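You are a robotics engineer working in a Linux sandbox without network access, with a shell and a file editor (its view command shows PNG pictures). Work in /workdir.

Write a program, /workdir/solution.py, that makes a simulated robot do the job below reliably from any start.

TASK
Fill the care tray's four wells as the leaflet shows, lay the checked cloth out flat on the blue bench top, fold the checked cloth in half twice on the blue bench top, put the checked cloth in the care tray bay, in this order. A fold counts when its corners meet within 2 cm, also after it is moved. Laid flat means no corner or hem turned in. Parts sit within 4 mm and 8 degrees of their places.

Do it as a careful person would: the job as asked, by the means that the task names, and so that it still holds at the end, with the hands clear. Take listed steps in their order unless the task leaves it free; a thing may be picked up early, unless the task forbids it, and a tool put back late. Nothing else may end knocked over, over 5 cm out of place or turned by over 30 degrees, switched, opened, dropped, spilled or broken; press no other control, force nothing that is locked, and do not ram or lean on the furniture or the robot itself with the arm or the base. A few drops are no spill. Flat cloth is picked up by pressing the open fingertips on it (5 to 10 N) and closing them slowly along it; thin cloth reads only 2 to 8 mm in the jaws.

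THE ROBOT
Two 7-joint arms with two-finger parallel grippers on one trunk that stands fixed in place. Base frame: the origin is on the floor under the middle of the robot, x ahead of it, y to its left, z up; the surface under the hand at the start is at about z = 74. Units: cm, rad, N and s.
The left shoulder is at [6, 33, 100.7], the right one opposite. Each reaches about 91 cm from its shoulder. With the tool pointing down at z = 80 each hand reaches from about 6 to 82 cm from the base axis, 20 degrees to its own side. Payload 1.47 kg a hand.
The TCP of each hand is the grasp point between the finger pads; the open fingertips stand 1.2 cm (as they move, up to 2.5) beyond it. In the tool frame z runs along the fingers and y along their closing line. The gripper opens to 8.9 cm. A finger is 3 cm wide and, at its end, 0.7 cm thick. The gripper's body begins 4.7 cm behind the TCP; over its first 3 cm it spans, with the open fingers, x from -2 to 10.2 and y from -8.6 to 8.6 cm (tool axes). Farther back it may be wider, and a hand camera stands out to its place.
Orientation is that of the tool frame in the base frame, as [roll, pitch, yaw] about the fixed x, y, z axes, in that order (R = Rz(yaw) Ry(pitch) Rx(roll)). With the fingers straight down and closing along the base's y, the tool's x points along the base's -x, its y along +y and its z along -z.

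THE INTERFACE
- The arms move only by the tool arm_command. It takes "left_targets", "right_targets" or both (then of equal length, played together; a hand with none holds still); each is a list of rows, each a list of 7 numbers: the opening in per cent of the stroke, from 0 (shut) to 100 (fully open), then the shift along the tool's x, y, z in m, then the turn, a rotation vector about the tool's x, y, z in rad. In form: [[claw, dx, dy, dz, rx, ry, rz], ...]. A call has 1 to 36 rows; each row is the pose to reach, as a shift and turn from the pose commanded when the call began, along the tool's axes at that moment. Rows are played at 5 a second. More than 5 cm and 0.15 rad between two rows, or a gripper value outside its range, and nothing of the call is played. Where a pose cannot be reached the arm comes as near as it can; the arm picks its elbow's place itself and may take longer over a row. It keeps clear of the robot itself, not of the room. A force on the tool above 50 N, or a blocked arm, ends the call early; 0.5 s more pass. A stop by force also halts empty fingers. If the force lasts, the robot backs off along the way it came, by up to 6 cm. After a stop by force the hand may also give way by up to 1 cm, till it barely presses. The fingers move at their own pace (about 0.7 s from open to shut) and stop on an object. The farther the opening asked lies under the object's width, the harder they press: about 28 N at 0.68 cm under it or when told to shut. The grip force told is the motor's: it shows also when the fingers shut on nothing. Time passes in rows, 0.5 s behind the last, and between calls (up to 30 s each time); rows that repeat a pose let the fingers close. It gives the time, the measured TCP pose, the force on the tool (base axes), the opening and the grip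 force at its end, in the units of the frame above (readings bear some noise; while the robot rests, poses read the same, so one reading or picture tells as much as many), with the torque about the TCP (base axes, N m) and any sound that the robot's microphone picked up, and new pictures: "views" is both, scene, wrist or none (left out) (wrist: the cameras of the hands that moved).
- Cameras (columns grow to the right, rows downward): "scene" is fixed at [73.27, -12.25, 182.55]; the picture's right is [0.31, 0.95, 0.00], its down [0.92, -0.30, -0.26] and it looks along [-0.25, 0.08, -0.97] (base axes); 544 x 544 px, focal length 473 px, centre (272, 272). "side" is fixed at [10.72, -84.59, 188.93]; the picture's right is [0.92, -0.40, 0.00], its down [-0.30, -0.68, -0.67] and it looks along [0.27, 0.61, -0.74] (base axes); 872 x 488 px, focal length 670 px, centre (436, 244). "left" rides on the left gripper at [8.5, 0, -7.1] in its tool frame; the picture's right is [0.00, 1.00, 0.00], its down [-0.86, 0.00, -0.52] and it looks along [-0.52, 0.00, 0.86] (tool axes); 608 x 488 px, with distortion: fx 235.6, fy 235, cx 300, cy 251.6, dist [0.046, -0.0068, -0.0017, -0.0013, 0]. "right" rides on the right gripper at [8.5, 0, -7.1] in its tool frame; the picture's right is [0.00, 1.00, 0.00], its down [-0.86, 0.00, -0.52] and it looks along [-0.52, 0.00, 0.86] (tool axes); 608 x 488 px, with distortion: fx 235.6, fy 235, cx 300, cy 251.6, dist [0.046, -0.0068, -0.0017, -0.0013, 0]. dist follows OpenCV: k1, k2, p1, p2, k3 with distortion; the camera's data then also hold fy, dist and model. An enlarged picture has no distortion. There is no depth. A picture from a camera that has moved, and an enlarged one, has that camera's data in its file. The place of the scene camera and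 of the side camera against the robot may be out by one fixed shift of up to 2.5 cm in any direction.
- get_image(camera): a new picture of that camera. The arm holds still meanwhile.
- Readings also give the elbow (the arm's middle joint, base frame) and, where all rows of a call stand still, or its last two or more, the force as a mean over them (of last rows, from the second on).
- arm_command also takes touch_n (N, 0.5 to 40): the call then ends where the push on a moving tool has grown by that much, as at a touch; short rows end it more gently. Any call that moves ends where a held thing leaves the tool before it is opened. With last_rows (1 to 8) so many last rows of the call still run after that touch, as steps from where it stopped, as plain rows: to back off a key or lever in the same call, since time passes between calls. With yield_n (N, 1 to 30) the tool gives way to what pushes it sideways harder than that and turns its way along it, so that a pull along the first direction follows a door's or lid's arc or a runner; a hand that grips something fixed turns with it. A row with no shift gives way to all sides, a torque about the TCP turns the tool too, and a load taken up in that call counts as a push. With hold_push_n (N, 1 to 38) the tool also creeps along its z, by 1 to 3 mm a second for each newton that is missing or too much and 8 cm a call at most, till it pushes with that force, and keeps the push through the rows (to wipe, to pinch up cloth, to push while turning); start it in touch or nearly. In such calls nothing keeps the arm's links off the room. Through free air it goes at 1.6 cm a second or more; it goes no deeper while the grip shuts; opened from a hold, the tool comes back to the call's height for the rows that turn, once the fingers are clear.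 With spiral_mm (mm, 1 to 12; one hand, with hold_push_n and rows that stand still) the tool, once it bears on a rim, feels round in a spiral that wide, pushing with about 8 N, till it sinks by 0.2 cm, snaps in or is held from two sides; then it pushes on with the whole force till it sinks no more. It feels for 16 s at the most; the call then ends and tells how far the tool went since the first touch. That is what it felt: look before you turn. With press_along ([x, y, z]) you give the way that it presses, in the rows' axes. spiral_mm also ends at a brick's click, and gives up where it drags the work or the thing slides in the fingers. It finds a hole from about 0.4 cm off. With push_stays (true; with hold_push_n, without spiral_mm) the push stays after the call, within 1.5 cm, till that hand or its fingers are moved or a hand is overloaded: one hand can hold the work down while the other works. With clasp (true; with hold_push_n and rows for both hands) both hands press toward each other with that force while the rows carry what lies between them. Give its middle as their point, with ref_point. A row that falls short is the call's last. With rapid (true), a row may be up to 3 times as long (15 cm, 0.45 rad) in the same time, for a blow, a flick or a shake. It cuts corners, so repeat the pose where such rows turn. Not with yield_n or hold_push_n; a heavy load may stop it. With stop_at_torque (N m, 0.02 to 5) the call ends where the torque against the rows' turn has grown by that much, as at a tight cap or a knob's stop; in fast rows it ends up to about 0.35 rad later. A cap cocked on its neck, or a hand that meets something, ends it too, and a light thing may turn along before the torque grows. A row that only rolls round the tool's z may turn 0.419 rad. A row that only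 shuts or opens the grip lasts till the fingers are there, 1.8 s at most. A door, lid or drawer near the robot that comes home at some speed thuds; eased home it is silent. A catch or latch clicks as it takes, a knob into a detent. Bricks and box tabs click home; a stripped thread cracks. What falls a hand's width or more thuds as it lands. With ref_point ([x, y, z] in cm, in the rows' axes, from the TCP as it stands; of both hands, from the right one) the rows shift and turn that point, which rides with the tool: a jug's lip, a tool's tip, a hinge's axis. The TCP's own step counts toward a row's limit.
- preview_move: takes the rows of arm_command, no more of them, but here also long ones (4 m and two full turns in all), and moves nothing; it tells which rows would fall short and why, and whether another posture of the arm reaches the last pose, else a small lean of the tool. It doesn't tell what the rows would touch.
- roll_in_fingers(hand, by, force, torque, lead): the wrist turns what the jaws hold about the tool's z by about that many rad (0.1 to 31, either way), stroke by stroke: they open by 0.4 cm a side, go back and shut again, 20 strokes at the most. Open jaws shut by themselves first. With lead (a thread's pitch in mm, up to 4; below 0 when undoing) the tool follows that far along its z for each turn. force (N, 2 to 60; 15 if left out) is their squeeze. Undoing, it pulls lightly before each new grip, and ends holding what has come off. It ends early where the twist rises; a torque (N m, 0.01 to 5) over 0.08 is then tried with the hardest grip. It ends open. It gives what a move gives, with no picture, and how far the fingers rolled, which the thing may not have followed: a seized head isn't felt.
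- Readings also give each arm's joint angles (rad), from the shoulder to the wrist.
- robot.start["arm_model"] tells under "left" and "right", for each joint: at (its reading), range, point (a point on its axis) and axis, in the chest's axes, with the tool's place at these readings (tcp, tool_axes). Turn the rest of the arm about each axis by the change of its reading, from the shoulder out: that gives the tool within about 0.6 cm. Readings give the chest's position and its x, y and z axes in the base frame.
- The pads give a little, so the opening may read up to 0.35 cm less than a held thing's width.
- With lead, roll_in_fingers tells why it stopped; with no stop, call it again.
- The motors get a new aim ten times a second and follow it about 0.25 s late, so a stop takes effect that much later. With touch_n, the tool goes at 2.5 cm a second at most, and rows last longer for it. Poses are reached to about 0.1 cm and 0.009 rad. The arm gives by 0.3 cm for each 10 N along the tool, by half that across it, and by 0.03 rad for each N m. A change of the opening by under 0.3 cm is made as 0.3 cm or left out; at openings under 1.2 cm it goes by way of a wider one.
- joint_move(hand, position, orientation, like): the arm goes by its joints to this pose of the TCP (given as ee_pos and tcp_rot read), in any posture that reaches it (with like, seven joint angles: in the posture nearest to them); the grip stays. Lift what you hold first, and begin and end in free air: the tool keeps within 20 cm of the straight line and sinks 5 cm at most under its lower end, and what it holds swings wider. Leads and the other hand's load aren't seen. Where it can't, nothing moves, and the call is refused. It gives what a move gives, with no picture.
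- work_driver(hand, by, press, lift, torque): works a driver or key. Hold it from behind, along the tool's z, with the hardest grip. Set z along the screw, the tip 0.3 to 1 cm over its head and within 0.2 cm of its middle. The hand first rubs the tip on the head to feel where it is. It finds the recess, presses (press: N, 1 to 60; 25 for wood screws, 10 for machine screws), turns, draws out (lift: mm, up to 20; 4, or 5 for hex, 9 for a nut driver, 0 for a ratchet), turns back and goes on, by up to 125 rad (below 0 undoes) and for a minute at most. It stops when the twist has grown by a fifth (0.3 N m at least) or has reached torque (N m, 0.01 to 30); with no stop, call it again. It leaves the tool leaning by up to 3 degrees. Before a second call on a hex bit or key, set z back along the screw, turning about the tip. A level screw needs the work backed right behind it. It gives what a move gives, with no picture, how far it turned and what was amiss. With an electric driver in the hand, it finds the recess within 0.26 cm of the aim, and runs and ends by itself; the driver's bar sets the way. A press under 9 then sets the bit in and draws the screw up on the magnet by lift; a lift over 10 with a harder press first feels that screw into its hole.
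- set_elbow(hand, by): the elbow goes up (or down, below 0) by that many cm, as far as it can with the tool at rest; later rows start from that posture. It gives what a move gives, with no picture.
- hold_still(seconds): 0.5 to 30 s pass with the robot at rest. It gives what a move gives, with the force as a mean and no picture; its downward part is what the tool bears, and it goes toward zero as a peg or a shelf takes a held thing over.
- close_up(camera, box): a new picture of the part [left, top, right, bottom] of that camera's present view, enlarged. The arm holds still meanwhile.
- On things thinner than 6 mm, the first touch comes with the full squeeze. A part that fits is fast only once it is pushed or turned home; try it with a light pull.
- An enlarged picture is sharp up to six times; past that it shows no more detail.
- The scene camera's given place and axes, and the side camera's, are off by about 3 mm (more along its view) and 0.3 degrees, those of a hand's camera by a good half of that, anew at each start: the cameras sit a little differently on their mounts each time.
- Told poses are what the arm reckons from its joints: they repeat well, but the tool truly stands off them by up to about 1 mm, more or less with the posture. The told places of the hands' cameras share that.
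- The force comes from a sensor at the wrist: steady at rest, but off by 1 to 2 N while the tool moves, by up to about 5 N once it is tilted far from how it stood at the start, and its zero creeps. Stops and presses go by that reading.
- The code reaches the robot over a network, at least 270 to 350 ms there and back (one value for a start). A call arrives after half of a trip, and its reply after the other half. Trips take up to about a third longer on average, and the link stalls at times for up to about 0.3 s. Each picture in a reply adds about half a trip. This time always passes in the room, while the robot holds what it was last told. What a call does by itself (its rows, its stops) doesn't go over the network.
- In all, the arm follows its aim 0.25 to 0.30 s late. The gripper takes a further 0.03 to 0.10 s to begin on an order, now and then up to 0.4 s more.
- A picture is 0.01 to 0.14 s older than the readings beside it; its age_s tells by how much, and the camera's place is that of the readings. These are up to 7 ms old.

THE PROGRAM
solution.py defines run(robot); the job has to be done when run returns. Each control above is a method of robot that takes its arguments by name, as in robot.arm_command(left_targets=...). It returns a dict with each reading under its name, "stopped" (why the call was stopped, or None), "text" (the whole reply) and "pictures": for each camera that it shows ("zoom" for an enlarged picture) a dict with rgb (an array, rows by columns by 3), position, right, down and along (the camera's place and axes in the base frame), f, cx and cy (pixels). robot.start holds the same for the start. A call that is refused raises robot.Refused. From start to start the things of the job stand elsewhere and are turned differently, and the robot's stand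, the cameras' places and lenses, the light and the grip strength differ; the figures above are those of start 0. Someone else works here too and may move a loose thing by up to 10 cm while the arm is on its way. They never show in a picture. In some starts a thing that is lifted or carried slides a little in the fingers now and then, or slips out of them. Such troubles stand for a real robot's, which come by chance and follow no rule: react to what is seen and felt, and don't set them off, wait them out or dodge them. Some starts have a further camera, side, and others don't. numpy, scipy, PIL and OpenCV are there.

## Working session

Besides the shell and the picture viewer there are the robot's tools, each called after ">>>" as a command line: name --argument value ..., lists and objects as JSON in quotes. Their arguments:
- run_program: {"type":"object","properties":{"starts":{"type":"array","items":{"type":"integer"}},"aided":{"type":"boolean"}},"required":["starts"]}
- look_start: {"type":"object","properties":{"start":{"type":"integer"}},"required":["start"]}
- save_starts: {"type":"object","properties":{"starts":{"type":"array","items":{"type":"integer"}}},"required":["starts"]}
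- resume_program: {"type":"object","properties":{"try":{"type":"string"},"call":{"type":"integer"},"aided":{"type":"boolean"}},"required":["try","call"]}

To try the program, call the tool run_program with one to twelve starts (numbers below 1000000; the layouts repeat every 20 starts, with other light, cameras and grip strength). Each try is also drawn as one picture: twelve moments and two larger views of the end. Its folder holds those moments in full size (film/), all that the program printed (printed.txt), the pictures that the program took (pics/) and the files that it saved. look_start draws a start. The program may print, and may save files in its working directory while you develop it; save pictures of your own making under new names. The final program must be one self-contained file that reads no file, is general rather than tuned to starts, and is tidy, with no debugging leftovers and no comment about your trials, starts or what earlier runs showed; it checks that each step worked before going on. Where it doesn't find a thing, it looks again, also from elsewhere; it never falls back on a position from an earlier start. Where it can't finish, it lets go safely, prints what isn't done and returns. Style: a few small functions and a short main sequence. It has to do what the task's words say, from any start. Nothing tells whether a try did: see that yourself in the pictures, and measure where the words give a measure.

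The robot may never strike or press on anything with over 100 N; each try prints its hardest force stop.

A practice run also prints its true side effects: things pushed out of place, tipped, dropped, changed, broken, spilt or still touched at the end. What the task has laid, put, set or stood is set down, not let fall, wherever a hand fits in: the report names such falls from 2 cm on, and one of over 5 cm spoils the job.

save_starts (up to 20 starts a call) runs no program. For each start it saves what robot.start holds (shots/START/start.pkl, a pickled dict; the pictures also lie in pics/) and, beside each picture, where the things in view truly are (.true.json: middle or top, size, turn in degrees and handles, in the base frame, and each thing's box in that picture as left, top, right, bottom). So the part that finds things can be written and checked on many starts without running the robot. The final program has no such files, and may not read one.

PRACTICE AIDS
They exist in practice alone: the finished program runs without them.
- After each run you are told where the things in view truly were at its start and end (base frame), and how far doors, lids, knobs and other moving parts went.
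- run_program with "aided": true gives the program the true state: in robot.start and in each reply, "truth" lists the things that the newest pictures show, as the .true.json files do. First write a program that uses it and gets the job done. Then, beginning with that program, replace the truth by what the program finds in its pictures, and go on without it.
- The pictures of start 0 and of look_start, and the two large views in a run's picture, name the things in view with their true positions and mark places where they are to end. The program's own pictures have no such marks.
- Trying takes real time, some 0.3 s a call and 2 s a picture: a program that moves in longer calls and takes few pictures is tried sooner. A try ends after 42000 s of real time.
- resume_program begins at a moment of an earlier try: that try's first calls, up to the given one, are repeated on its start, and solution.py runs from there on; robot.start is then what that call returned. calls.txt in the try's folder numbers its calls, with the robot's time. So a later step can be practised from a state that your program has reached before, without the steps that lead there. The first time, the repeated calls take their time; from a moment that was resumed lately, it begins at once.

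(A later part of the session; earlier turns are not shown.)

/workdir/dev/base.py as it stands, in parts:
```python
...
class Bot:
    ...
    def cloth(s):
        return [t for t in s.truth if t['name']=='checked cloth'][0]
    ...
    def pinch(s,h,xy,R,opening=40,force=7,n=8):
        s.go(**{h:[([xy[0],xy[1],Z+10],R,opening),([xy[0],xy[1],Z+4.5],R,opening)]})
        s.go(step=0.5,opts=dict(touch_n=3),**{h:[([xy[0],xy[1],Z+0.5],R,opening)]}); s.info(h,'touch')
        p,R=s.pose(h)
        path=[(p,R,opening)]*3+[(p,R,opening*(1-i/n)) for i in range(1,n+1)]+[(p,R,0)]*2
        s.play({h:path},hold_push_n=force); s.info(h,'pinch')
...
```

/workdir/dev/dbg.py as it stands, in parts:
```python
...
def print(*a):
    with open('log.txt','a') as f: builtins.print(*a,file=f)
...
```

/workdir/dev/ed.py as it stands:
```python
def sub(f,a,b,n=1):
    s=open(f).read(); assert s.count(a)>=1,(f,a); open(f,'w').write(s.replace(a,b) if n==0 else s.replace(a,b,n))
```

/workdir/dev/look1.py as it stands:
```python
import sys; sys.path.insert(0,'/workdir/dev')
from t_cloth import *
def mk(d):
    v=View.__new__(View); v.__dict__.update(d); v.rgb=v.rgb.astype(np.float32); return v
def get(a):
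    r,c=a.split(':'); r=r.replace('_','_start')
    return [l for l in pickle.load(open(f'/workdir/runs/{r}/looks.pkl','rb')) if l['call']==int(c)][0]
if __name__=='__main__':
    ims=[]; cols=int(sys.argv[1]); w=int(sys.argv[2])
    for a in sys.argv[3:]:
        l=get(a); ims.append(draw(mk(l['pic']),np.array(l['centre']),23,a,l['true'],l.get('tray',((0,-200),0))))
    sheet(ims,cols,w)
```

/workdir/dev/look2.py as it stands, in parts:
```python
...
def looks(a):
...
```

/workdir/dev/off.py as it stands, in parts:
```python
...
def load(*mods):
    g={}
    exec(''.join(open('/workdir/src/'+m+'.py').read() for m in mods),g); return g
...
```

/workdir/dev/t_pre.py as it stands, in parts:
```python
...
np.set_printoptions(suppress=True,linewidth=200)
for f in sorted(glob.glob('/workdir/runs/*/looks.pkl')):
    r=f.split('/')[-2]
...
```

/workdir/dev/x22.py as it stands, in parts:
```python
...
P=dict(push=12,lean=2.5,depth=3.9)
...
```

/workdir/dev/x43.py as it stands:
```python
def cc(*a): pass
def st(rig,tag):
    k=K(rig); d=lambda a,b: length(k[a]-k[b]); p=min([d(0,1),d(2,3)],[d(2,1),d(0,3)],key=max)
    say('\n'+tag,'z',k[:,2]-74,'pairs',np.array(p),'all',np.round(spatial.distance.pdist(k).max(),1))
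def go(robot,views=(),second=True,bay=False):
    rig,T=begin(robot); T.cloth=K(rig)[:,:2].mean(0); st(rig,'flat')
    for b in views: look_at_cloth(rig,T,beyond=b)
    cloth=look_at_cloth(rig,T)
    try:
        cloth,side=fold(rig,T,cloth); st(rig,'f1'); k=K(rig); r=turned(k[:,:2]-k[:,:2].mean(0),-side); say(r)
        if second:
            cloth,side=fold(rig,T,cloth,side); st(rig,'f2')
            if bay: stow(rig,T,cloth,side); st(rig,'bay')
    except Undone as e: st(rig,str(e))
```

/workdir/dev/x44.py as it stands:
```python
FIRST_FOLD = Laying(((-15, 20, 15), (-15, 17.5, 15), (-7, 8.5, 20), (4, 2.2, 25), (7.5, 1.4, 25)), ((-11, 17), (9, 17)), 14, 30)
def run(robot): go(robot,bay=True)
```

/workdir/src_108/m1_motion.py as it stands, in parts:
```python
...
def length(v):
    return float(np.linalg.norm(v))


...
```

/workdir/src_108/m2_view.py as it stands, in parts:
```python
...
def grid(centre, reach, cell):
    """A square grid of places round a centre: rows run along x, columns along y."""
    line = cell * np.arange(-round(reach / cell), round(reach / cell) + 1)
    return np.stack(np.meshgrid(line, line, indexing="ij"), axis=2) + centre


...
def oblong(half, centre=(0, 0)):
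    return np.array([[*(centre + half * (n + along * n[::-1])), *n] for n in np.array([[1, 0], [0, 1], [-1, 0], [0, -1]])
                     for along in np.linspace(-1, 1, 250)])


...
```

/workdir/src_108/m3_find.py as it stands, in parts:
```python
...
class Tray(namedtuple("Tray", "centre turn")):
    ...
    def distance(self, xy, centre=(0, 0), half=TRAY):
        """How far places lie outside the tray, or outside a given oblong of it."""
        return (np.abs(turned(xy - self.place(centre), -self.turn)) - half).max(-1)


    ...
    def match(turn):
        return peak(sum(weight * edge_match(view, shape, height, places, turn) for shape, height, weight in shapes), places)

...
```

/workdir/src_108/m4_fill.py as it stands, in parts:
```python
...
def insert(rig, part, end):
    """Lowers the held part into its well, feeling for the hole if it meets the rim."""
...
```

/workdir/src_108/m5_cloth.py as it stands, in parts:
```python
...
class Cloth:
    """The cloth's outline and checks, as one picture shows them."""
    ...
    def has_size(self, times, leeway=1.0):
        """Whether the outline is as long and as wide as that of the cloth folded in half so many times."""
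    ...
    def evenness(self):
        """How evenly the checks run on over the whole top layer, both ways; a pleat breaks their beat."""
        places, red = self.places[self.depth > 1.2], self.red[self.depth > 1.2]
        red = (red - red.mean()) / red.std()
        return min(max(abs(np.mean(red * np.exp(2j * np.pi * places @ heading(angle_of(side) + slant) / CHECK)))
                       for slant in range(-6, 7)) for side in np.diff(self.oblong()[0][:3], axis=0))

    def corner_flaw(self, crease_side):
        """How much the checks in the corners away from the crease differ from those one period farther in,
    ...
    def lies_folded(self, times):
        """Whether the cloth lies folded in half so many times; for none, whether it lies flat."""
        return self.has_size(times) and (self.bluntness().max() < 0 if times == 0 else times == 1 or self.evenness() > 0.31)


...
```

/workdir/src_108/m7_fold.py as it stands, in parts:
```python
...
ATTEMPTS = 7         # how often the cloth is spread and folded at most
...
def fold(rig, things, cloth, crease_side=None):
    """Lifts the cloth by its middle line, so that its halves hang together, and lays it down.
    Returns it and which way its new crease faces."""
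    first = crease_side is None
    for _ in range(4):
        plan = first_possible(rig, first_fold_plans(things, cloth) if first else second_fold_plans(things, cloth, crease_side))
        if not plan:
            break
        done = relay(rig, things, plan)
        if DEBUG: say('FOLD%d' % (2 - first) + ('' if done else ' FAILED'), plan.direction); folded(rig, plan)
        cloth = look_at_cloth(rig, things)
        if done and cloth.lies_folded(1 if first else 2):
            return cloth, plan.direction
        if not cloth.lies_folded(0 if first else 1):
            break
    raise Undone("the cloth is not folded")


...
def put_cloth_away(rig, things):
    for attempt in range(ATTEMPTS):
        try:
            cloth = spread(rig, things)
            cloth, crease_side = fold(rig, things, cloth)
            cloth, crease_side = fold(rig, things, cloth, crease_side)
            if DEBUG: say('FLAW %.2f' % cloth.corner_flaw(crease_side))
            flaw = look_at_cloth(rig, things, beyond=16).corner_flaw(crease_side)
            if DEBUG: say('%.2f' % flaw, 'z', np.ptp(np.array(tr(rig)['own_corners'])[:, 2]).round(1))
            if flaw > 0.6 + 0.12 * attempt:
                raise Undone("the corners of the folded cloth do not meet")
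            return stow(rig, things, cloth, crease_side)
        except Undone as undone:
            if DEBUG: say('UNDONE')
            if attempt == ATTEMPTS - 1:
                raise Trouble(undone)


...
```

```bash
cd /workdir && cat > dev/t_org.py <<'E'
import sys,re,glob,numpy as np
np.set_printoptions(precision=1,suppress=True,linewidth=200)
for f in sorted(sum((glob.glob(f'/workdir/runs/{a}*/log.txt') for a in sys.argv[1:]),[])):
    L=open(f).read().split('\n'); k=None; s=f.split('/')[-2].replace('_start','_')+' '; P=[]; first=True
    for l in L:
        if l.startswith('LOOK'):
            k=np.array(eval(re.search(r'true \S+ (\[\[.*?\]\])',l).group(1))); P=[]
        m=re.match(r'\s+pinch (\w+) (\[.*?\])',l)
        if m and k is not None:
            p=np.array(eval(m.group(2))); d=np.linalg.norm(k[:,:2]-p[:2],axis=1); P.append('%d(%.1f)'%(d.argmin(),d.min()) if d.min()<6.5 else '-')
        w=l.split(' ')[0]
        if w in('MEND','FOLD1','FLIP'):
            c=(k[0]+k[2])[:2]/2
            s+=' => %s z%s r1,r3 %.1f %.1f'%(w,k[:,2]-74,np.linalg.norm(k[1,:2]-c)-23.7,np.linalg.norm(k[3,:2]-c)-23.7); break
        if w in('TIP','HEM','EDGE'): s+=w[0]+('x' if 'FAILED' in l else '')+':'+','.join(P)+' '
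    print(s)
E
python3 dev/t_org.py 064 084 096 103 107
```

```text
064_80 T:1(3.4) H:3(3.5),0(5.3) H:2(3.6),1(3.4)  => FOLD1 z[0.1 0.1 0.1 0.1] r1,r3 0.1 -0.1
064_81 T:1(3.8) Ex:2(4.6),0(4.9) E:2(1.8),0(5.5) H:2(1.3),0(5.9) H:0(3.6),1(3.6)  => FOLD1 z[0.1 0.1 0.1 0.1] r1,r3 0.2 -0.1
064_82 T:3(3.9) T:0(2.9) E:0(0.9),1(2.5) H:3(5.9),2(6.3) H:0(3.4),1(3.5)  => FOLD1 z[0.1 0.5 0.1 0.2] r1,r3 0.0 -0.3
064_83 T:1(3.2) Ex:-,0(2.0) H:3(3.6),0(6.2) H:2(3.5),3(3.7)  => MEND z[0.1 0.1 0.2 0.2] r1,r3 -2.2 0.0
064_84 T:1(3.3) E:2(2.6),0(1.5) H:2(1.5),3(3.5) Hx:0(3.6),1(3.7) H:0(3.7),3(4.1) H:0(3.8),1(3.4)  => FOLD1 z[0.3 0.1 0.2 0.1] r1,r3 -0.0 -0.2
064_85 T:3(3.7) E:-,3(1.3) H:1(5.7),2(5.9)  => MEND z[0.1 0.1 0.3 0.1] r1,r3 -0.4 -2.0
064_86 T:1(3.1) E:-,3(3.2) E:-,3(3.3) E:-,3(3.5) E:-,3(3.4) T:2(2.4) E:-,- E:0(5.3),2(3.4) E:0(3.6),- E:0(6.3),- T:2(2.4) E:-,- E:0(3.3),3(3.0)  => FOLD1 z[0.1 0.1 0.1 0.1] r1,r3 -0.4 -0.6
064_87 T:1(3.3) E:1(4.2),3(3.7) H:2(3.7),1(3.3) Hx:3(3.5),0(4.0) H:3(3.6),-  => FOLD1 z[0.1 0.1 0.1 0.1] r1,r3 0.0 0.3
064_88 T:0(2.1) E:3(6.3),- H:2(3.8),1(2.9) H:2(3.8),1(2.3) H:2(3.8),1(1.3) H:2(3.8),1(1.8) T:2(3.6) E:2(5.1),1(3.8) H:3(3.6),2(4.7) H:0(3.4),1(3.1) E:3(3.7),- H:0(3.6),3(3.1) H:0(3.8),3(3.4) H:1(3.2),2(3.4) H:0(3.9),3(3.4) 
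064_89 T:1(3.6) H:3(3.4),2(2.1) H:2(3.4),1(3.4)  => FOLD1 z[0.1 0.7 0.2 0.2] r1,r3 -0.1 0.1
064_90 T:1(3.4) E:1(5.0),0(6.0) H:3(4.2),2(6.0) E:3(3.5),2(2.3) E:1(4.3),- H:3(4.3),2(3.5) Tx:1(3.3) T:2(3.7) E:-,0(5.5) E:0(3.3),- H:3(1.7),- E:-,3(1.4) E:0(5.4),- T:3(0.6) E:1(3.8),- E:1(3.3),- H:2(3.7),3(0.9) H:1(3.0),2(4.3) H:1(3.6),2(3.4)  => FOLD1 z[0.1 0.1 0.4 0.2] r1,r3 -0.1 -0.2
064_91 T:1(3.4) H:3(3.4),- H:2(3.8),3(4.0)  => FOLD1 z[0.1 0.1 0.1 0.1] r1,r3 0.1 0.2
084_100 T:1(3.7) Ex:-,1(5.6) T:0(5.4) E:1(1.4),0(4.0) H:2(5.7),3(5.7) H:1(3.5),2(3.9) H:3(3.3),0(3.2)  => MEND z[0.4 0.1 0.1 0.7] r1,r3 -2.2 0.0
084_101 T:1(3.4) E:1(4.1),3(3.2) Hx:3(5.8),0(5.9) E:-,- Hx:3(5.8),0(5.9) Ex:3(3.4),2(3.2) T:2(3.5) E:2(5.4),- H:3(2.8),0(3.0)  => MEND z[1.  0.1 1.4 0.8] r1,r3 -2.8 -0.6
084_102 T:3(3.7) E:1(2.7),3(2.7) E:1(3.6),3(6.0) E:-,3(4.4) H:0(3.8),3(2.3)  => MEND z[0.1 0.8 0.1 0.1] r1,r3 0.1 -2.6
084_103 T:1(3.4) E:2(4.3),0(3.3) H:0(3.7),- H:1(3.7),0(4.1) H:3(3.4),2(3.4)  => FOLD1 z[0.1 0.1 0.3 0.1] r1,r3 0.1 -0.0
084_92 T:1(3.6) H:3(3.4),0(3.3)  => FOLD1 z[0.1 0.3 0.1 0.1] r1,r3 -0.2 -0.0
084_93 T:1(3.8) E:0(6.2),3(4.3) E:-,3(5.7) E:-,- Ex:2(3.4),0(3.8) T:0(3.4) E:-,0(5.6) H:3(2.0),2(3.9)  => MEND z[0.3 1.3 0.1 0.1] r1,r3 -0.8 -2.8
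084_94 T:1(3.7) E:1(5.0),3(3.3) E:-,- H:2(3.4),1(4.3)  => FOLD1 z[0.5 0.1 0.5 0.1] r1,r3 -0.1 0.2
084_95 T:1(3.5) Ex:-,1(6.2) Tx:3(3.5) Tx:3(3.8) T:3(4.7) E:-,2(4.0) H:3(3.5),0(3.4)  => FOLD1 z[0.1 0.1 0.1 0.1] r1,r3 -0.6 -0.5
084_96 T:1(3.7) E:2(3.7),0(4.3) H:3(3.6),0(3.6)  => FOLD1 z[0.1 0.1 0.1 0.2] r1,r3 -0.1 0.2
084_97 T:1(3.5) E:1(3.3),- H:3(3.6),2(3.5)  => FOLD1 z[0.1 0.5 0.1 0.1] r1,r3 -0.3 0.2
084_98 T:1(3.7) E:0(2.6),2(1.6) H:2(3.7),3(4.1)  => MEND z[0.1 0.1 0.1 0.1] r1,r3 -0.1 -1.9
084_99 T:1(3.6) H:3(3.5),0(0.8) H:2(3.8),1(3.8)  => FOLD1 z[0.1 0.1 0.2 0.1] r1,r3 0.2 -0.0
096_104 T:1(3.5) E:2(2.2),0(3.4) E:0(2.2),1(3.4) H:3(3.3),2(1.3) H:0(3.3),1(3.3) H:3(3.3),2(1.2) T:0(3.7) E:0(5.4),- Ex:0(6.1),- T:0(4.6) E:-,1(3.7) H:2(3.2),1(5.6) E:3(1.9),0(2.8) H:2(3.3),1(3.6) E:0(1.7),- E:2(3.5),3(3.1)  => MEND z[0.1 1.3 1.  0.3] r1,r3 -1.9 -5.0
096_105 T:3(3.7) E:3(5.1),- H:0(3.7),- H:2(3.7),1(3.3) H:3(2.5),0(3.6)  => FOLD1 z[0.1 0.5 0.5 0.8] r1,r3 -0.3 -0.2
096_106 T:0(3.0) E:1(4.7),0(3.6) H:2(3.5),3(3.5)  => FOLD1 z[0.1 0.1 0.1 0.2] r1,r3 -0.3 0.2
096_107 T:1(3.4) E:-,1(5.9) H:3(3.6),0(3.7)  => FOLD1 z[0.1 0.1 0.3 0.1] r1,r3 0.2 0.2
096_108 T:0(2.5) Ex:0(2.4),2(3.8) T:2(5.5) E:2(5.7),1(4.9) H:0(3.6),3(3.5)  => MEND z[0.1 0.1 0.1 0.1] r1,r3 -2.8 -0.0
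096_109 T:2(1.5) E:0(3.8),3(3.5) E:0(2.9),1(3.0) H:2(4.5),3(3.4) H:1(3.6),0(3.8) H:2(4.3),3(3.6) H:0(3.5),1(2.6) T:3(3.5) E:3(5.4),- H:2(3.4),1(3.7)  => FOLD1 z[0.1 0.1 0.1 0.2] r1,r3 -0.0 0.1
096_110 Tx:1(3.2) Tx:3(3.3) T:0(4.3) E:3(4.0),0(5.0) E:-,2(4.7) E:3(3.6),- H:2(2.9),3(2.9) H:1(3.0),2(3.5)  => FOLD1 z[0.1 0.1 0.4 0.1] r1,r3 -0.3 -0.1
096_111 T:1(3.4) H:3(3.4),0(5.9) H:2(3.7),3(4.2)  => FOLD1 z[0.1 0.1 0.1 0.1] r1,r3 0.0 0.2
096_112 T:1(3.6) E:1(4.9),0(1.9) H:3(3.5),2(3.6)  => FOLD1 z[0.1 0.1 0.1 0.1] r1,r3 0.1 0.2
096_113 T:1(3.8) Tx:3(5.4) Tx:3(4.8) T:- E:-,1(4.7) E:-,1(6.1) H:0(3.8),- E:-,1(3.1) H:0(3.9),3(2.6)  => MEND z[0.1 0.1 0.3 0.1] r1,r3 0.1 -2.2
096_116 T:1(3.8) E:2(4.5),1(2.9) H:3(3.6),0(4.0) H:3(3.5),0(4.1) Hx:2(1.9),- H:1(3.6),- H:0(3.9),1(4.1)  => FOLD1 z[0.1 0.1 0.1 0.1] r1,r3 0.0 -0.1
096_118 T:1(3.2) E:1(6.3),3(2.3) Hx:3(5.6),0(5.8) E:1(5.7),- H:2(3.2),- H:3(3.4),2(3.9)  => FOLD1 z[0.2 0.1 0.4 0.3] r1,r3 -0.1 0.1
103_114 T:1(3.4) E:1(3.9),2(5.5) H:3(3.5),2(3.5)  => FOLD1 z[0.6 0.1 0.1 0.2] r1,r3 -0.3 0.3
103_115 T:1(3.1) H:3(3.7),0(5.9) H:2(3.9),3(4.2)  => MEND z[0.5 0.1 0.1 0.1] r1,r3 0.2 -2.4
103_117 T:1(3.3) Ex:2(3.1),1(5.4) E:3(4.4),- H:0(6.0),1(5.8)  => FOLD1 z[0.1 0.1 0.3 0.5] r1,r3 0.3 -0.1
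103_119 T:1(3.8) E:-,1(5.7) Hx:3(6.1),0(5.7) H:2(3.9),1(3.2)  => FOLD1 z[0.4 0.1 0.1 0.1] r1,r3 0.1 0.1
103_120 T:1(3.5) H:3(3.7),0(1.1) H:2(3.6),3(4.2)  => FOLD1 z[0.1 1.  0.3 0.1] r1,r3 -0.3 0.1
103_121 T:1(3.3) Ex:2(5.7),- E:2(6.1),- H:0(3.6),3(4.0)  => FOLD1 z[0.1 0.1 0.1 0.2] r1,r3 -0.1 0.1
103_122 T:3(3.4) E:1(3.5),3(1.8) E:1(3.2),3(5.7) H:0(3.5),3(5.8) H:1(3.1),0(3.8)  => FOLD1 z[0.1 0.1 0.1 1. ] r1,r3 -0.0 -0.4
103_123 T:1(3.2) E:-,- Hx:3(5.9),0(6.0) E:-,- H:3(5.9),0(6.1) E:1(3.9),3(4.7) T:0(3.5) E:-,1(3.8) H:2(3.4),1(2.7) H:3(3.7),2(3.6)  => FOLD1 z[0.4 1.  0.1 0.1] r1,r3 -0.4 0.1
103_124 T:1(3.2) Ex:2(5.8),0(1.6) T:1(6.0) E:1(3.9),- H:3(2.6),0(5.5) H:0(3.5),3(2.3) H:0(3.7),1(3.2)  => FOLD1 z[0.1 0.1 0.5 0.1] r1,r3 0.1 -0.2
103_129 T:1(3.7) E:-,1(5.2) E:-,- Ex:0(1.8),2(2.2) Ex:0(2.5),2(2.9) H:3(3.5),- H:3(3.6),0(4.0)  => FLIP z[0.1 0.5 0.3 0.1] r1,r3 -2.4 0.3
103_136 T:1(3.5) E:0(4.8),3(5.9) H:3(5.6),0(6.1)  => FOLD1 z[0.1 0.3 0.1 0.1] r1,r3 0.1 0.2
103_138 T:1(3.2) E:2(5.1),1(3.9) H:3(3.2),0(3.5)  => FOLD1 z[0.1 0.2 0.6 0.2] r1,r3 -0.3 0.4
107_125 T:3(3.7) Ex:-,1(3.5) H:1(3.8),2(3.5) H:0(3.7),1(4.1)  => FOLD1 z[0.1 0.5 0.2 0.1] r1,r3 -0.4 -0.0
107_128 T:0(2.3) E:-,- H:2(3.7),1(4.5)  => FOLD1 z[0.1 0.7 0.1 0.1] r1,r3 -0.2 -0.5
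107_130 T:1(3.3) E:1(4.6),0(4.5) H:3(3.4),- H:0(3.7),3(4.4)  => FOLD1 z[0.1 0.3 0.1 0.6] r1,r3 0.1 -0.4
107_152 T:1(3.7) H:3(3.6),- H:2(3.7),3(3.7)  => FOLD1 z[0.1 0.1 0.1 0.3] r1,r3 0.0 -0.3
107_153 T:1(3.7) E:0(3.2),3(2.2) E:-,3(6.0) H:2(5.8),1(5.7)  => FOLD1 z[0.5 0.1 0.5 1.2] r1,r3 0.1 -0.3
107_154 T:1(3.6) E:0(3.2),1(4.5) H:3(3.3),2(3.4) H:0(3.4),3(4.3)  => FOLD1 z[0.1 0.1 0.4 0.1] r1,r3 0.0 0.2
107_155 T:1(3.3) E:-,- H:3(3.3),0(3.3)  => FOLD1 z[0.4 0.1 0.2 0.1] r1,r3 0.1 0.2
107_156 T:1(3.4) E:-,1(5.1) H:0(3.4),3(3.8)  => FOLD1 z[0.2 0.3 0.1 0.8] r1,r3 -0.3 -0.0
107_157 T:0(2.7) T:2(5.7) E:2(5.0),3(3.0) H:0(4.0),3(4.6)  => FOLD1 z[0.1 0.5 0.1 0.1] r1,r3 -0.5 -0.2
107_158 T:1(3.4) E:0(3.0),3(3.3) H:2(3.6),3(3.8)  => FOLD1 z[0.1 0.1 0.1 0.8] r1,r3 -1.0 1.0
107_159 T:1(3.7) Tx:3(5.8) T:- T:1(5.7) E:2(2.9),1(4.5) E:0(3.3),3(1.4) H:2(3.5),1(3.6)  => FOLD1 z[1.  0.1 0.1 0.8] r1,r3 0.2 -0.3
107_178 T:1(3.4) E:0(2.6),3(3.3) H:0(3.4),1(3.4)  => FOLD1 z[0.3 0.1 0.1 0.1] r1,r3 -0.0 0.1
```

```bash
cd /workdir && cat > dev/t_hist.py <<'E'
import sys; sys.path.insert(0,'/workdir/dev')
from look2 import *
from multiprocessing import Pool
def one(a):
    s=a+': '
    for name,v,cl,tray in looks(a):
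        s+='%s:%.0f'%(name.split(':')[1],100*cl.share)
        try:
            if cl.lies_folded(0): s+='F0'
            elif cl.lies_folded(1): s+='F1'
            elif cl.has_size(2,3):
                inb=tray.distance(cl.centre[None])[0]<0
                s+=('F2' if cl.lies_folded(2) else 'f2[%s e%.2f]'%('size' if not cl.has_size(2) else '',cl.evenness()))+('B' if inb else '')+'(%.2f)'%cl.corner_flaw(270 if inb else 190)
        except Exception as e: s+='?'
        s+=' '
    return s
if __name__=='__main__':
    for s in Pool(4).map(one,sys.argv[1:]): print(s)
E
nproc; timeout 560 python3 dev/t_hist.py 108_160 108_172 108_173 108_174 108_177 108_198 108_176
```

```text
2
108_160: 141:29 143:29 163:36 165:37 186:45 188:44 208:51 210:50 230:58 250:80 270:100F0 282:102F0 294:103F0 314:53F1 337:27F2(0.66) 339:27F2(0.79) 341:27F2(0.66) 360:25f2[size e0.19](1.81) 362:25f2[size e0.24](1.73) 381:21f2[size e0.05](2.22) 384:24 404:26 406:27 426:29 428:31 447:44 449:44 467:50 469:50 486:51 505:90 516:93 527:93 545:95 557:102F0 568:102F0 588:53F1 605:50 607:50 626:48F1 628:48F1 647:98 658:101F0 669:102F0 689:53F1 706:49 708:49 727:46 729:46 746:69 764:98 775:102F0 786:102F0 806:54F1 830:27F2(0.36) 832:27F2(0.34) 847:26f2[size e0.41](0.35) 849:27f2[size e0.42](0.37) 864:18 866:19 885:28 887:29 906:43 908:45 927:47 929:47 947:49 949:49 968:40 970:40 989:24 1008:46 1026:44 1028:43 1047:79 1065:94 1076:102F0 1087:101F0 1107:53F1 1128:26F2(0.98) 1130:27F2(1.04) 1144:26F2B(0.64) 
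108_172: 93:34 95:34 117:36 139:56 161:59 163:59 184:86 204:94 216:99 228:99 244:96 255:99 267:100 282:96 294:99F0 306:100F0 326:51F1 349:26F2(0.76) 351:27F2(0.87) 353:26F2(0.77) 372:32 374:31 394:30 396:30 416:35 418:34 437:34 439:33 458:57 477:91 488:96 500:98 528:96 539:98 550:99F0 570:51F1 592:26F2(0.25) 594:26F2(0.23) 609:26F2B(0.16) 
108_173: 94:30 96:29 118:42 120:42 142:32 148:32 166:44 168:45 189:73 210:94 222:97 234:99 253:95 265:101 277:101 292:97 303:101F0 315:101F0 335:52F1 354:49 356:49 375:48F1 377:48F1 396:88 408:94 419:95 437:92 449:96 460:96 478:84 496:99 507:102F0 519:103F0 538:53F1 556:50 558:50 577:50 579:49 597:45 615:41 634:64 653:90 664:97 675:96 693:95 704:100F0 716:99 733:89 744:92 756:91 773:98 785:101F0 796:101F0 815:52F1 837:27F2(0.47) 839:27F2(0.59) 854:26F2B(0.61) 
108_174: 94:26 100:25 123:44 126:44 147:80 167:95 179:101 181:101F0 194:101F0 215:51F1 238:27F2(0.40) 240:27F2(0.33) 255:27F2B(1.69) 258:27F2B(1.69) 273:27F2B(1.63) 290:25f2[size e0.16](1.67) 292:25f2[size e0.12](1.56) 312:31 314:33 333:53 353:94 364:100F0 376:100F0 396:52F1 418:27F2(0.28) 420:27F2(0.41) 435:26F2B(0.16) 
108_177: 135:25f2[size e0.07](1.70) 141:25 163:40 165:40 186:71 207:93 219:101F0 231:101F0 252:52F1 275:27F2(0.71) 277:27F2(0.79) 279:27F2(0.70) 298:31 300:31 319:38 321:38 341:38 343:38 362:44 364:44 382:43 384:43 403:46 422:61 424:60 443:94 455:100F0 466:100F0 486:51F1 508:26F2(0.33) 510:27F2(0.22) 526:26F2B(0.27) 
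108_198: 93:26 99:26 123:31 125:31 147:67 167:94 180:102 192:102 215:97 227:101 239:102 255:99 266:102 278:103F0 299:52F1 322:27F2(0.66) 324:27F2(0.81) 326:27F2(0.67) 345:26f2[size e0.10](0.82) 347:25f2[size e0.10](1.06) 368:28 370:30f2[size e0.08](1.83) 390:33 392:34 411:57 430:58 432:57 451:93 463:100 465:100 476:100 508:93 520:98 531:100F0 551:53F1 573:27F2(0.36) 575:27F2(0.34) 590:26F2B(0.20) 
108_176: 92:28 94:27 117:32 119:34 142:44 164:60 166:59 185:91 197:99 209:99 229:97 241:101 253:101 284:98 295:100F0 307:101F0 327:53F1 350:27F2(0.17) 352:27f2[size e0.43](0.11) 368:26F2B(0.13) 
```

```bash
cd /workdir && python3 dev/look2.py 4 400 108_174:240,255,273 108_160:605,832,847,849,1130,1144 108_173:354,556,854 108_172:351 108_177:277 108_198:324 108_160:339
```

```text
240 27; 255 27; 273 27; 605 50; 832 27; 847 26; 849 27; 1130 27; 1144 26; 354 49; 556 50; 854 26; 351 27; 277 27; 324 27; 339 27; 
```

View /workdir/view/a.png

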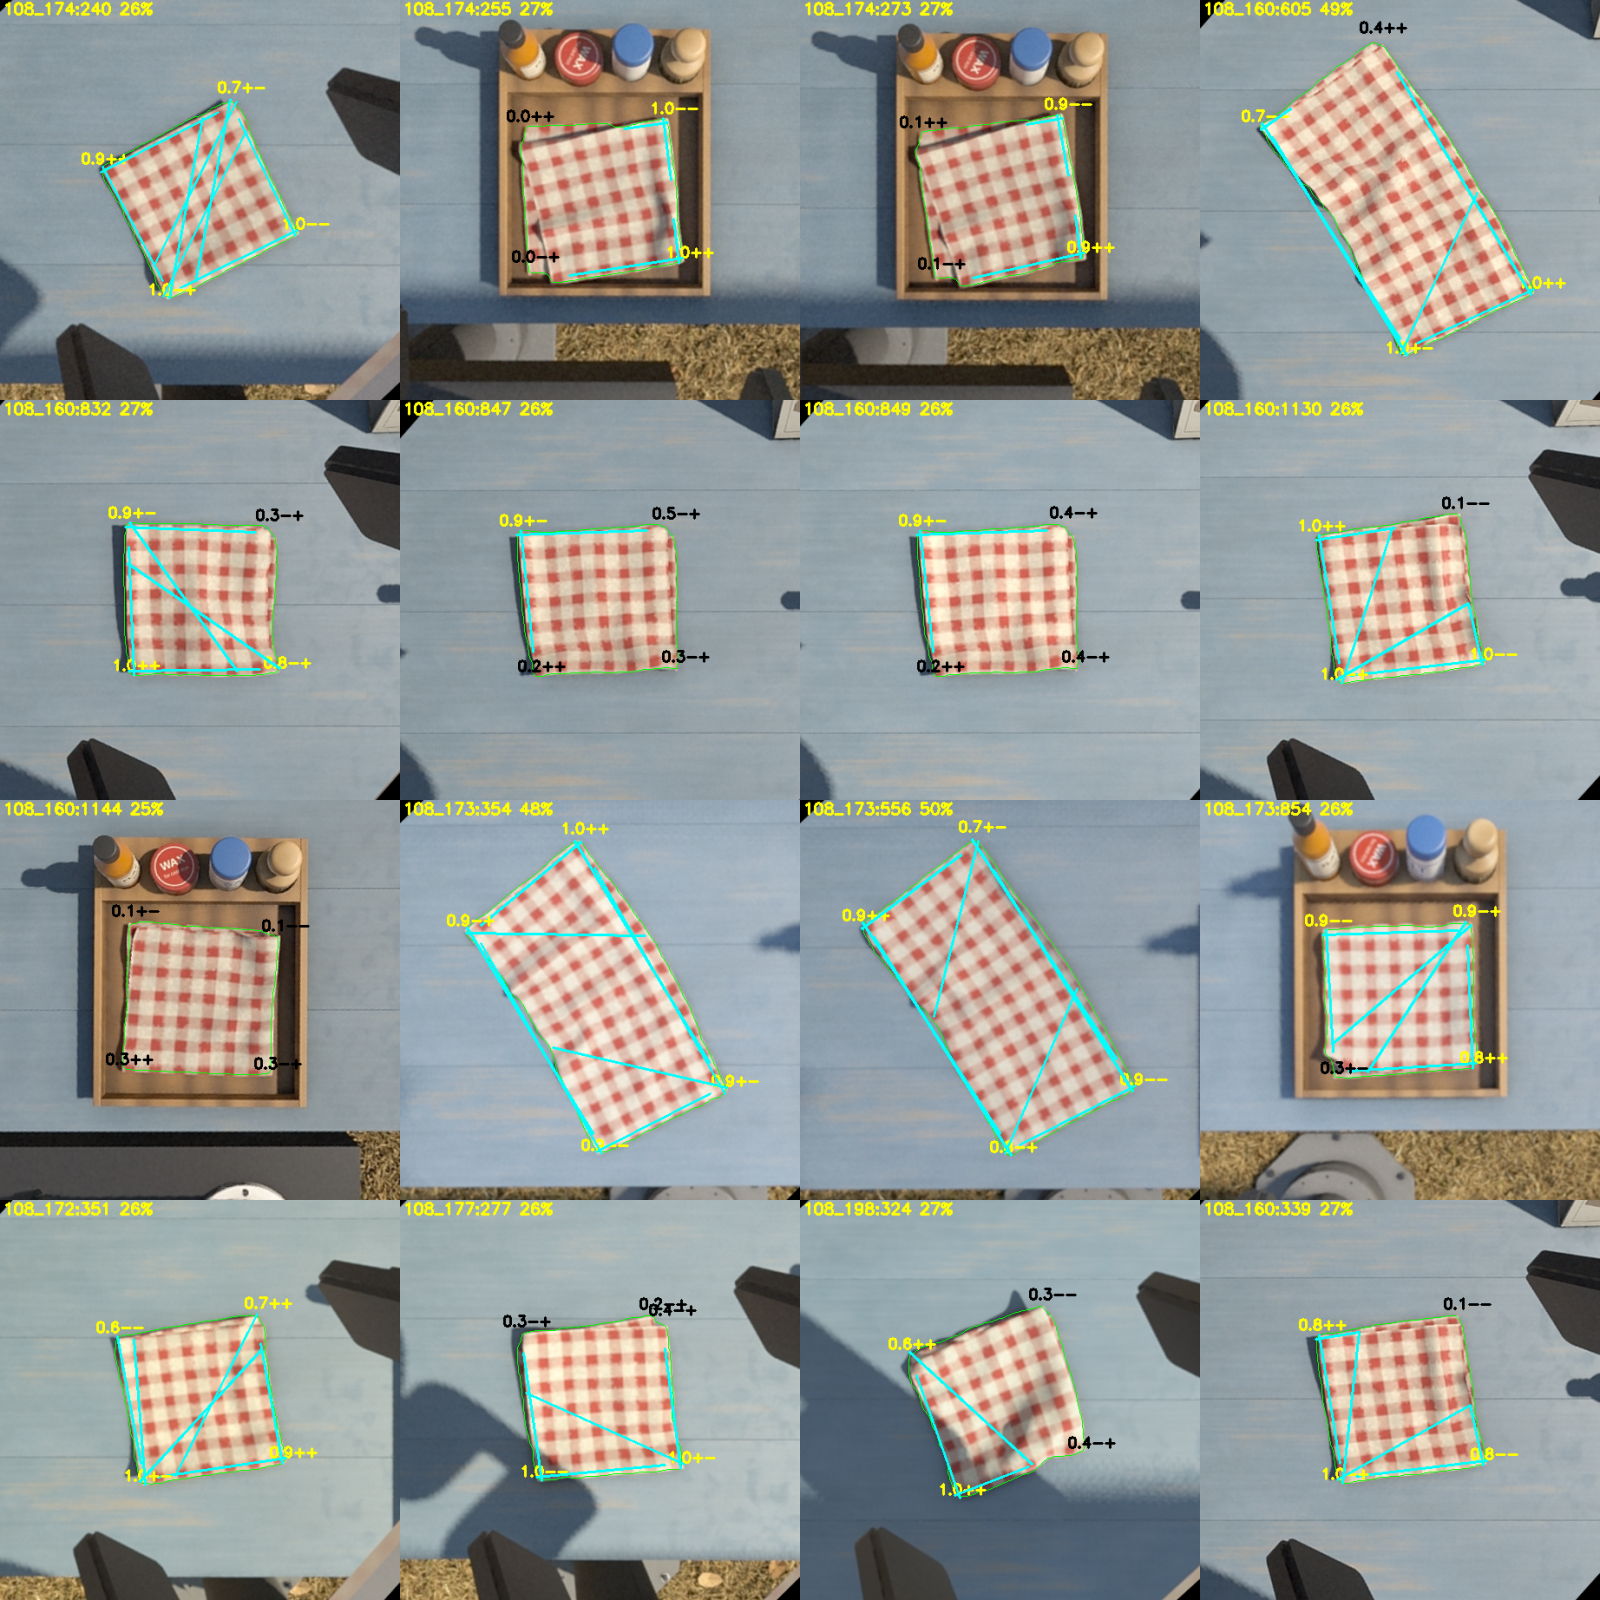

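```bash
cd /workdir && for r in 111_start162 112_start158; do echo == $r; grep -v preview runs/$r/log.txt | cut -c1-230 | tail -12; done; for r in 107_start155 107_start157 107_start158; do echo == $r; grep -v preview runs/$r/log.txt | grep -B5 -A2 "FOLD2 FAILED" | grep -v "FOLDED" | cut -c1-250; done
```

```text
== 111_start162
  FOLDED ahead/side/z [[-7.0, 17.2, 0.1], [-7.4, 16.7, 0.2], [-7.4, -16.9, 0.1], [-5.7, -15.0, 0.1]]
LOOK call 20 t 496.2 area 53.0 true 0.52 [[40.6, 2.9, 74.1], [41.2, 2.7, 74.2], [70.3, 19.5, 74.1], [67.8, 20.0, 74.1]] sides [34.  17.3 34.1 17.2] gaps [0.1 0.5 0.5 0.3] mism 2.5 34.0 blunt [-0.9 -0.4 -0.5 -0.6] even 0.42

f1 z [0.1, 0.2, 0.1, 0.1] pairs [0.6, 2.5] all 34.0
[[-0.1, 16.6], [-0.5, 16.2], [-0.5, -17.4], [1.1, -15.5]]
  plan merit 1.3 [50. 16.] 195 {'left': [[48.0, 24.0, 121.0], [63.0, 27.0, 105.0], [41.0, 21.0, 105.0]], 'right': [[54.0, 14.0, 301.0], [67.0, 13.0, 285.0], [44.0, 7.0, 285.0]]}
   pinch left [47.8, 24.4, 0.2, 121.2, 0.0, 0.3, 0.2] F [0.1, -0.2, 0.5] open 0.28 ff 6.6 q [-0.6, 0.4, 0.8, 2.4, -0.5, 0.6, 2.7]
FOLD2 FAILED 195
  FOLDED ahead/side/z [[13.2, 8.5, 0.1], [12.7, 8.6, 0.2], [-19.6, 0.5, 0.1], [-17.3, -0.6, 0.1]]
LOOK call 37 t 537.8 area 50.4 true 0.5 [[39.8, 4.4, 74.1], [40.3, 4.4, 74.2], [69.4, 20.6, 74.1], [66.9, 21.0, 74.1]] sides [31.5 17.1 34.  17.2] gaps [0.1 1.  1.1 0.1] mism 2.5 33.7 blunt [-0.8  0.1  0.1 -0.7] even 0.19

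the cloth is not folded z [0.1, 0.2, 0.1, 0.1] pairs [0.5, 2.5] all 33.7
== 112_start158
  plan merit 1.3 [48.  4.] 195 {'right': [[45.0, -2.0, 240.0], [64.0, 1.0, 285.0], [42.0, -5.0, 285.0]], 'left': [[51.0, 8.0, 60.0], [61.0, 14.0, 105.0], [39.0, 8.0, 105.0]]}
   pinch right [44.8, -2.3, 0.3, -120.0, 0.0, -0.1, 0.5] F [0.5, -0.3, 0.4] open 0.42 ff 27.8 q [0.3, 0.4, 0.4, 2.1, -0.3, 0.6, 3.0]
   doubled right [44.8, -2.3, 7.4, -120.0, 0.0, 0.0, -0.4] F [0.5, -0.2, -0.5] open 0.42 ff 27.8 q [0.3, 0.3, 0.4, 2.1, -0.2, 0.8, 2.9]
   doubled left [50.9, 8.1, 1.3, 59.9, 0.0, -10.1, -17.6] F [0.6, 0.6, -0.2] open 0.34 ff 27.9 q [-0.3, 0.6, 0.7, 2.0, -0.1, 0.7, 1.4]
   doubled right [44.8, -2.3, 9.0, -119.9, 0.0, -0.0, 0.1] F [0.4, 0.2, -0.6] open 0.42 ff 28.4 q [0.3, 0.2, 0.4, 2.1, -0.1, 0.8, 2.9]
   doubled left [50.9, 8.1, 1.1, 59.9, 0.0, -10.1, -17.3] F [0.3, 0.6, -0.2] open 0.34 ff 27.2 q [-0.3, 0.6, 0.7, 2.0, -0.1, 0.7, 1.4]
   STOP call 32 t=1043.2 stopped in row 17 (right hand): the force on the tool changed by as much as was asked; the
FOLD2 FAILED 195
  FOLDED ahead/side/z [[4.7, -11.5, 0.2], [-13.5, 7.2, 0.4], [-14.1, 8.8, 0.2], [4.7, -8.9, 0.1]]
LOOK call 42 t 1062.9 area 36.9 true 0.37 [[40.5, 13.9, 74.2], [62.9, 0.5, 74.4], [63.9, -0.8, 74.2], [41.1, 11.4, 74.1]] sides [16.5 24.8 15.5 27.2] gaps [0.4 0.7 0.4 0.6] mism 2.6 27.6 blunt [-0.3  0.3 -0.4 -0.5] even 0.18

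the cloth is not folded z [0.2, 0.4, 0.2, 0.1] pairs [1.7, 2.6] all 27.6
== 107_start155
FOLD1 120
LOOK call 171 t 429.1 area 51.8 true 0.52 [[75.6, 13.1, 74.7], [75.6, 13.3, 74.1], [46.4, -3.5, 74.1], [46.3, -3.8, 74.3]] sides [33.8 16.9 33.9 17. ] gaps [0.3 0.4 0.2 0. ] mism 0.3 33.9 blunt [-0.7 -0.7 -0.9 -1.1] even 0.43
  plan merit 1.3 [52. 18.] 195 {'left': [[53.0, 18.0, 120.0], [65.0, 28.0, 105.0], [43.0, 22.0, 105.0]], 'right': [[59.0, 7.0, 300.0], [69.0, 15.0, 285.0], [46.0, 9.0, 285.0]]}
   pinch left [53.2, 17.6, 0.1, 119.8, 0.0, -0.2, -0.3] F [-0.4, -0.1, 0.7] open 0.24 ff 22.6 q [-0.4, 0.5, 0.7, 2.1, -0.6, 0.7, 2.8]
FOLD2 FAILED 195
LOOK call 188 t 468.1 area 49.0 true 0.5 [[74.5, 14.8, 74.7], [74.6, 14.8, 74.1], [46.0, -2.5, 74.1], [45.8, -2.7, 74.3]] sides [30.7 16.8 34.1 17. ] gaps [0.1 0.9 1.2 0.1] mism 0.3 33.7 blunt [-0.9 -0.1  0.  -0.5] even 0.25
== 107_start157
FOLD1 120
LOOK call 197 t 471.3 area 50.6 true 0.51 [[71.4, 10.5, 74.1], [68.7, 9.7, 74.7], [42.3, -5.9, 74.3], [42.4, -5.7, 74.1]] sides [33.8 16.7 33.7 16.5] gaps [0.2 0.2 0.4 0.1] mism 2.8 33.4 blunt [-0.8 -0.8 -0.5 -1. ] even 0.38
  plan merit 1.4 [49.  9.] 195 {'left': [[50.0, 15.0, 119.0], [62.0, 19.0, 105.0], [40.0, 13.0, 105.0]], 'right': [[55.0, 5.0, 299.0], [65.0, 7.0, 285.0], [43.0, 1.0, 285.0]]}
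   pinch left [49.8, 15.4, 0.2, 119.0, 0.0, 0.2, -0.2] F [-0.7, -0.8, 2.6] open 0.24 ff 7.7 q [-0.5, 0.5, 0.8, 2.2, -0.6, 0.7, 2.9]
FOLD2 FAILED 195
LOOK call 214 t 513.3 area 49.6 true 0.5 [[71.2, 11.4, 74.1], [68.7, 10.5, 74.7], [42.0, -4.7, 74.3], [42.1, -4.6, 74.1]] sides [32.2 16.6 33.8 16.7] gaps [0.  0.5 0.7 0.2] mism 2.7 33.3 blunt [-0.9 -0.5 -0.2 -0.9] even 0.25
== 107_start158
FOLD1 240
LOOK call 378 t 1009.2 area 51.3 true 0.52 [[37.5, 19.6, 74.7], [66.5, 2.5, 74.6], [66.8, 2.0, 74.4], [38.4, 16.9, 74.1]] sides [16.9 33.6 16.5 34.4] gaps [0.1 0.2 0.5 0.4] mism 2.8 34.2 blunt [-0.9 -0.9 -0.4 -0.7] even 0.42
  plan merit 1.2 [48.  4.] 195 {'right': [[45.0, -2.0, 239.0], [64.0, 1.0, 285.0], [42.0, -4.0, 285.0]], 'left': [[51.0, 8.0, 59.0], [61.0, 14.0, 105.0], [39.0, 8.0, 105.0]]}
   pinch right [44.7, -1.7, 0.2, -120.5, 0.0, -0.2, 0.4] F [1.3, 0.2, 2.2] open 0.23 ff 28.0 q [0.3, 0.4, 0.4, 2.1, -0.3, 0.6, 3.0]
FOLD2 FAILED 195
LOOK call 395 t 1050.5 area 49.1 true 0.5 [[36.9, 18.6, 74.5], [65.2, 0.9, 74.4], [65.6, 0.4, 74.3], [37.9, 15.9, 74.1]] sides [16.9 31.2 16.5 34.4] gaps [0.1 0.1 1.  0.8] mism 2.9 34.0 blunt [-0.5 -0.6  0.  -0.2] even 0.21
```

```bash
cd /workdir && cat > dev/t_fl.py <<'E'
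import sys; sys.path.insert(0,'/workdir/dev')
from look1 import *
import glob
from multiprocessing import Pool
def one(f):
    out=[]; r=f.split('/')[-2].replace('_start','_')
    for l in pickle.load(open(f,'rb')):
        k=l['true']; m=spatial.distance.pdist(k).max()
        if m>5 or m==0: continue
        v=mk(l['pic']); tray=Tray(np.array(l['tray'][0]),l['tray'][1]); c=np.array(l['centre'])
        cl=Cloth(v,grid(c,20,.1),tray,0)
        if not cl.has_size(2,1.5): continue
        co,g=cl.oblong(); inb=tray.distance(c[None])[0]<0
        out.append((cl.corner_flaw(270 if inb else 190),'%s:%d %s m%.1f xy%.1f %s e%.2f'%(r,l['call'],'BAY' if inb else 'far' if length(v.eye[:2]-c)>10 else '   ',m,spatial.distance.pdist(k[:,:2]).max(),'' if cl.lies_folded(2) else 'REJ',cl.evenness())))
    return out
if __name__=='__main__':
    fs=[f for f in sorted(glob.glob('/workdir/runs/*/looks.pkl')) if int(f.split('/')[-2][:3]) in (96,103,105,106,107)]
    for a,b in sorted(sum(Pool(2).map(one,fs),[])):
        if a>0.38: print('%.2f'%a,b)
E
timeout 560 python3 dev/t_fl.py; python3 - <<'E'
import sys; sys.path.insert(0,'/workdir/dev')
from look2 import *
for a in ('108_160:605,706,830,847,849,1128,1144','108_173:354,556'):
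  for name,v,cl,tray in looks(a):
    c,g=cl.oblong(); print(name,np.linalg.norm(c-np.roll(c,1,0),axis=1).round(1),g.round(1),round(cl.share,3),round(cl.evenness(),2))
E
```

```text
0.38 103_138:426 BAY m1.6 xy1.6  e0.43
0.42 107_153:232     m1.5 xy1.3  e0.44
0.43 103_117:219     m1.0 xy1.0  e0.43
0.47 107_157:235     m1.3 xy0.9  e0.42
0.47 107_152:373     m1.6 xy1.5  e0.43
0.50 107_154:232 BAY m1.1 xy1.1  e0.38
0.51 096_111:195     m1.6 xy1.5  e0.42
0.52 107_157:237     m1.3 xy0.9  e0.43
0.54 096_116:429     m1.9 xy1.9  e0.43
0.54 096_113:402 BAY m1.4 xy1.1  e0.42
0.55 096_110:305     m1.4 xy1.4  e0.43
0.58 096_109:498     m4.0 xy4.0  e0.42
0.58 096_105:244 BAY m1.3 xy1.2  e0.43
0.68 105_149:55     m2.9 xy1.9  e0.43
0.70 107_128:195     m1.3 xy1.3  e0.43
0.70 107_128:191     m1.3 xy1.3  e0.43
0.72 105_149:41     m2.9 xy1.9  e0.43
0.78 107_125:228     m4.6 xy4.6 REJ e0.39
0.80 107_158:225     m1.9 xy1.9  e0.43
0.81 107_125:226     m4.6 xy4.6 REJ e0.39
0.82 107_158:229     m1.9 xy1.9  e0.43
0.86 107_158:227     m1.9 xy1.9  e0.43
0.88 103_123:342     m2.4 xy2.1  e0.42
0.94 103_138:412     m2.6 xy2.5  e0.42
0.95 107_152:218     m1.3 xy1.3  e0.43
0.97 107_128:193     m1.3 xy1.3  e0.43
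0.97 107_152:214     m1.3 xy1.3  e0.43
1.02 107_128:374     m1.3 xy1.3  e0.41
1.02 107_152:216     m1.3 xy1.3  e0.42
1.04 107_128:376     m1.3 xy1.3  e0.41
1.05 106_149:43     m3.4 xy2.3  e0.44
1.05 106_149:41     m3.4 xy2.3  e0.43
1.07 107_128:372     m1.3 xy1.3  e0.42
1.07 106_149:45     m3.4 xy2.3  e0.44
1.08 106_149:47 far m3.4 xy2.3  e0.44
1.12 103_138:202     m1.9 xy1.7 REJ e0.43
1.14 103_138:200     m1.9 xy1.7 REJ e0.43
1.34 096_116:310     m3.0 xy2.9 REJ e0.40
1.39 096_116:308     m3.0 xy2.9 REJ e0.41
108_160:605 [31.4 16.9 34.6 16.8] [0.1 0.9 1.2 0.1] 0.498 0.2
108_160:706 [31.  17.1 34.3 16.5] [0.  0.9 1.  0.2] 0.492 0.21
108_160:830 [17.  16.6 18.2 17.5] [0.4 0.9 0.5 0.3] 0.271 0.41
108_160:847 [16.5 16.9 16.7 18.6] [0.4 0.2 1.2 0.4] 0.265 0.41
108_160:849 [16.5 16.9 16.7 18.6] [0.4 0.2 1.2 0.4] 0.265 0.42
108_160:1128 [17.  16.7 17.6 17.1] [0.3 0.4 0.6 0.2] 0.265 0.43
108_160:1144 [16.8 16.5 17.1 17.1] [0.3 0.6 0.4 0.2] 0.258 0.43
108_173:354 [30.6 16.8 33.8 17. ] [0.3 0.9 1.3 0.1] 0.487 0.23
108_173:556 [31.6 17.  34.4 16.9] [0.1 0.9 0.7 0.2] 0.503 0.22
```

```bash
cd /workdir && python3 - <<'E'
import sys; sys.path.insert(0,'dev')
from ed import sub
f='src/m7_fold.py'
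sub(f,'''    Returns it and which way its new crease faces."""''','''    Returns it and which way its new crease faces. The pleat that a miss leaves in the crease is taken up by the next pinch."""''')
sub(f,'''        if not cloth.lies_folded(0 if first else 1):
''','''        if not (cloth.lies_folded(0) if first else cloth.has_size(1, leeway=2.4) and cloth.share > 0.46):
''')
sub(f,'''            if flaw > 0.6 + 0.12 * attempt:
''','''            if flaw > 0.62 and attempt < ATTEMPTS - 1:
''')
E
cat dev/ed.py; diff src_108/m7_fold.py src/m7_fold.py; dev/xb.sh dev/x43.py dev/x44.py
```

```text
def sub(f,a,b,n=1):
    s=open(f).read(); assert s.count(a)>=1,(f,a); open(f,'w').write(s.replace(a,b) if n==0 else s.replace(a,b,n))
48c48
<     Returns it and which way its new crease faces."""
---
>     Returns it and which way its new crease faces. The pleat that a miss leaves in the crease is taken up by the next pinch."""
59c59
<         if not cloth.lies_folded(0 if first else 1):
---
>         if not (cloth.lies_folded(0) if first else cloth.has_size(1, leeway=2.4) and cloth.share > 0.46):
124c124
<             if flaw > 0.6 + 0.12 * attempt:
---
>             if flaw > 0.62 and attempt < ATTEMPTS - 1:
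```

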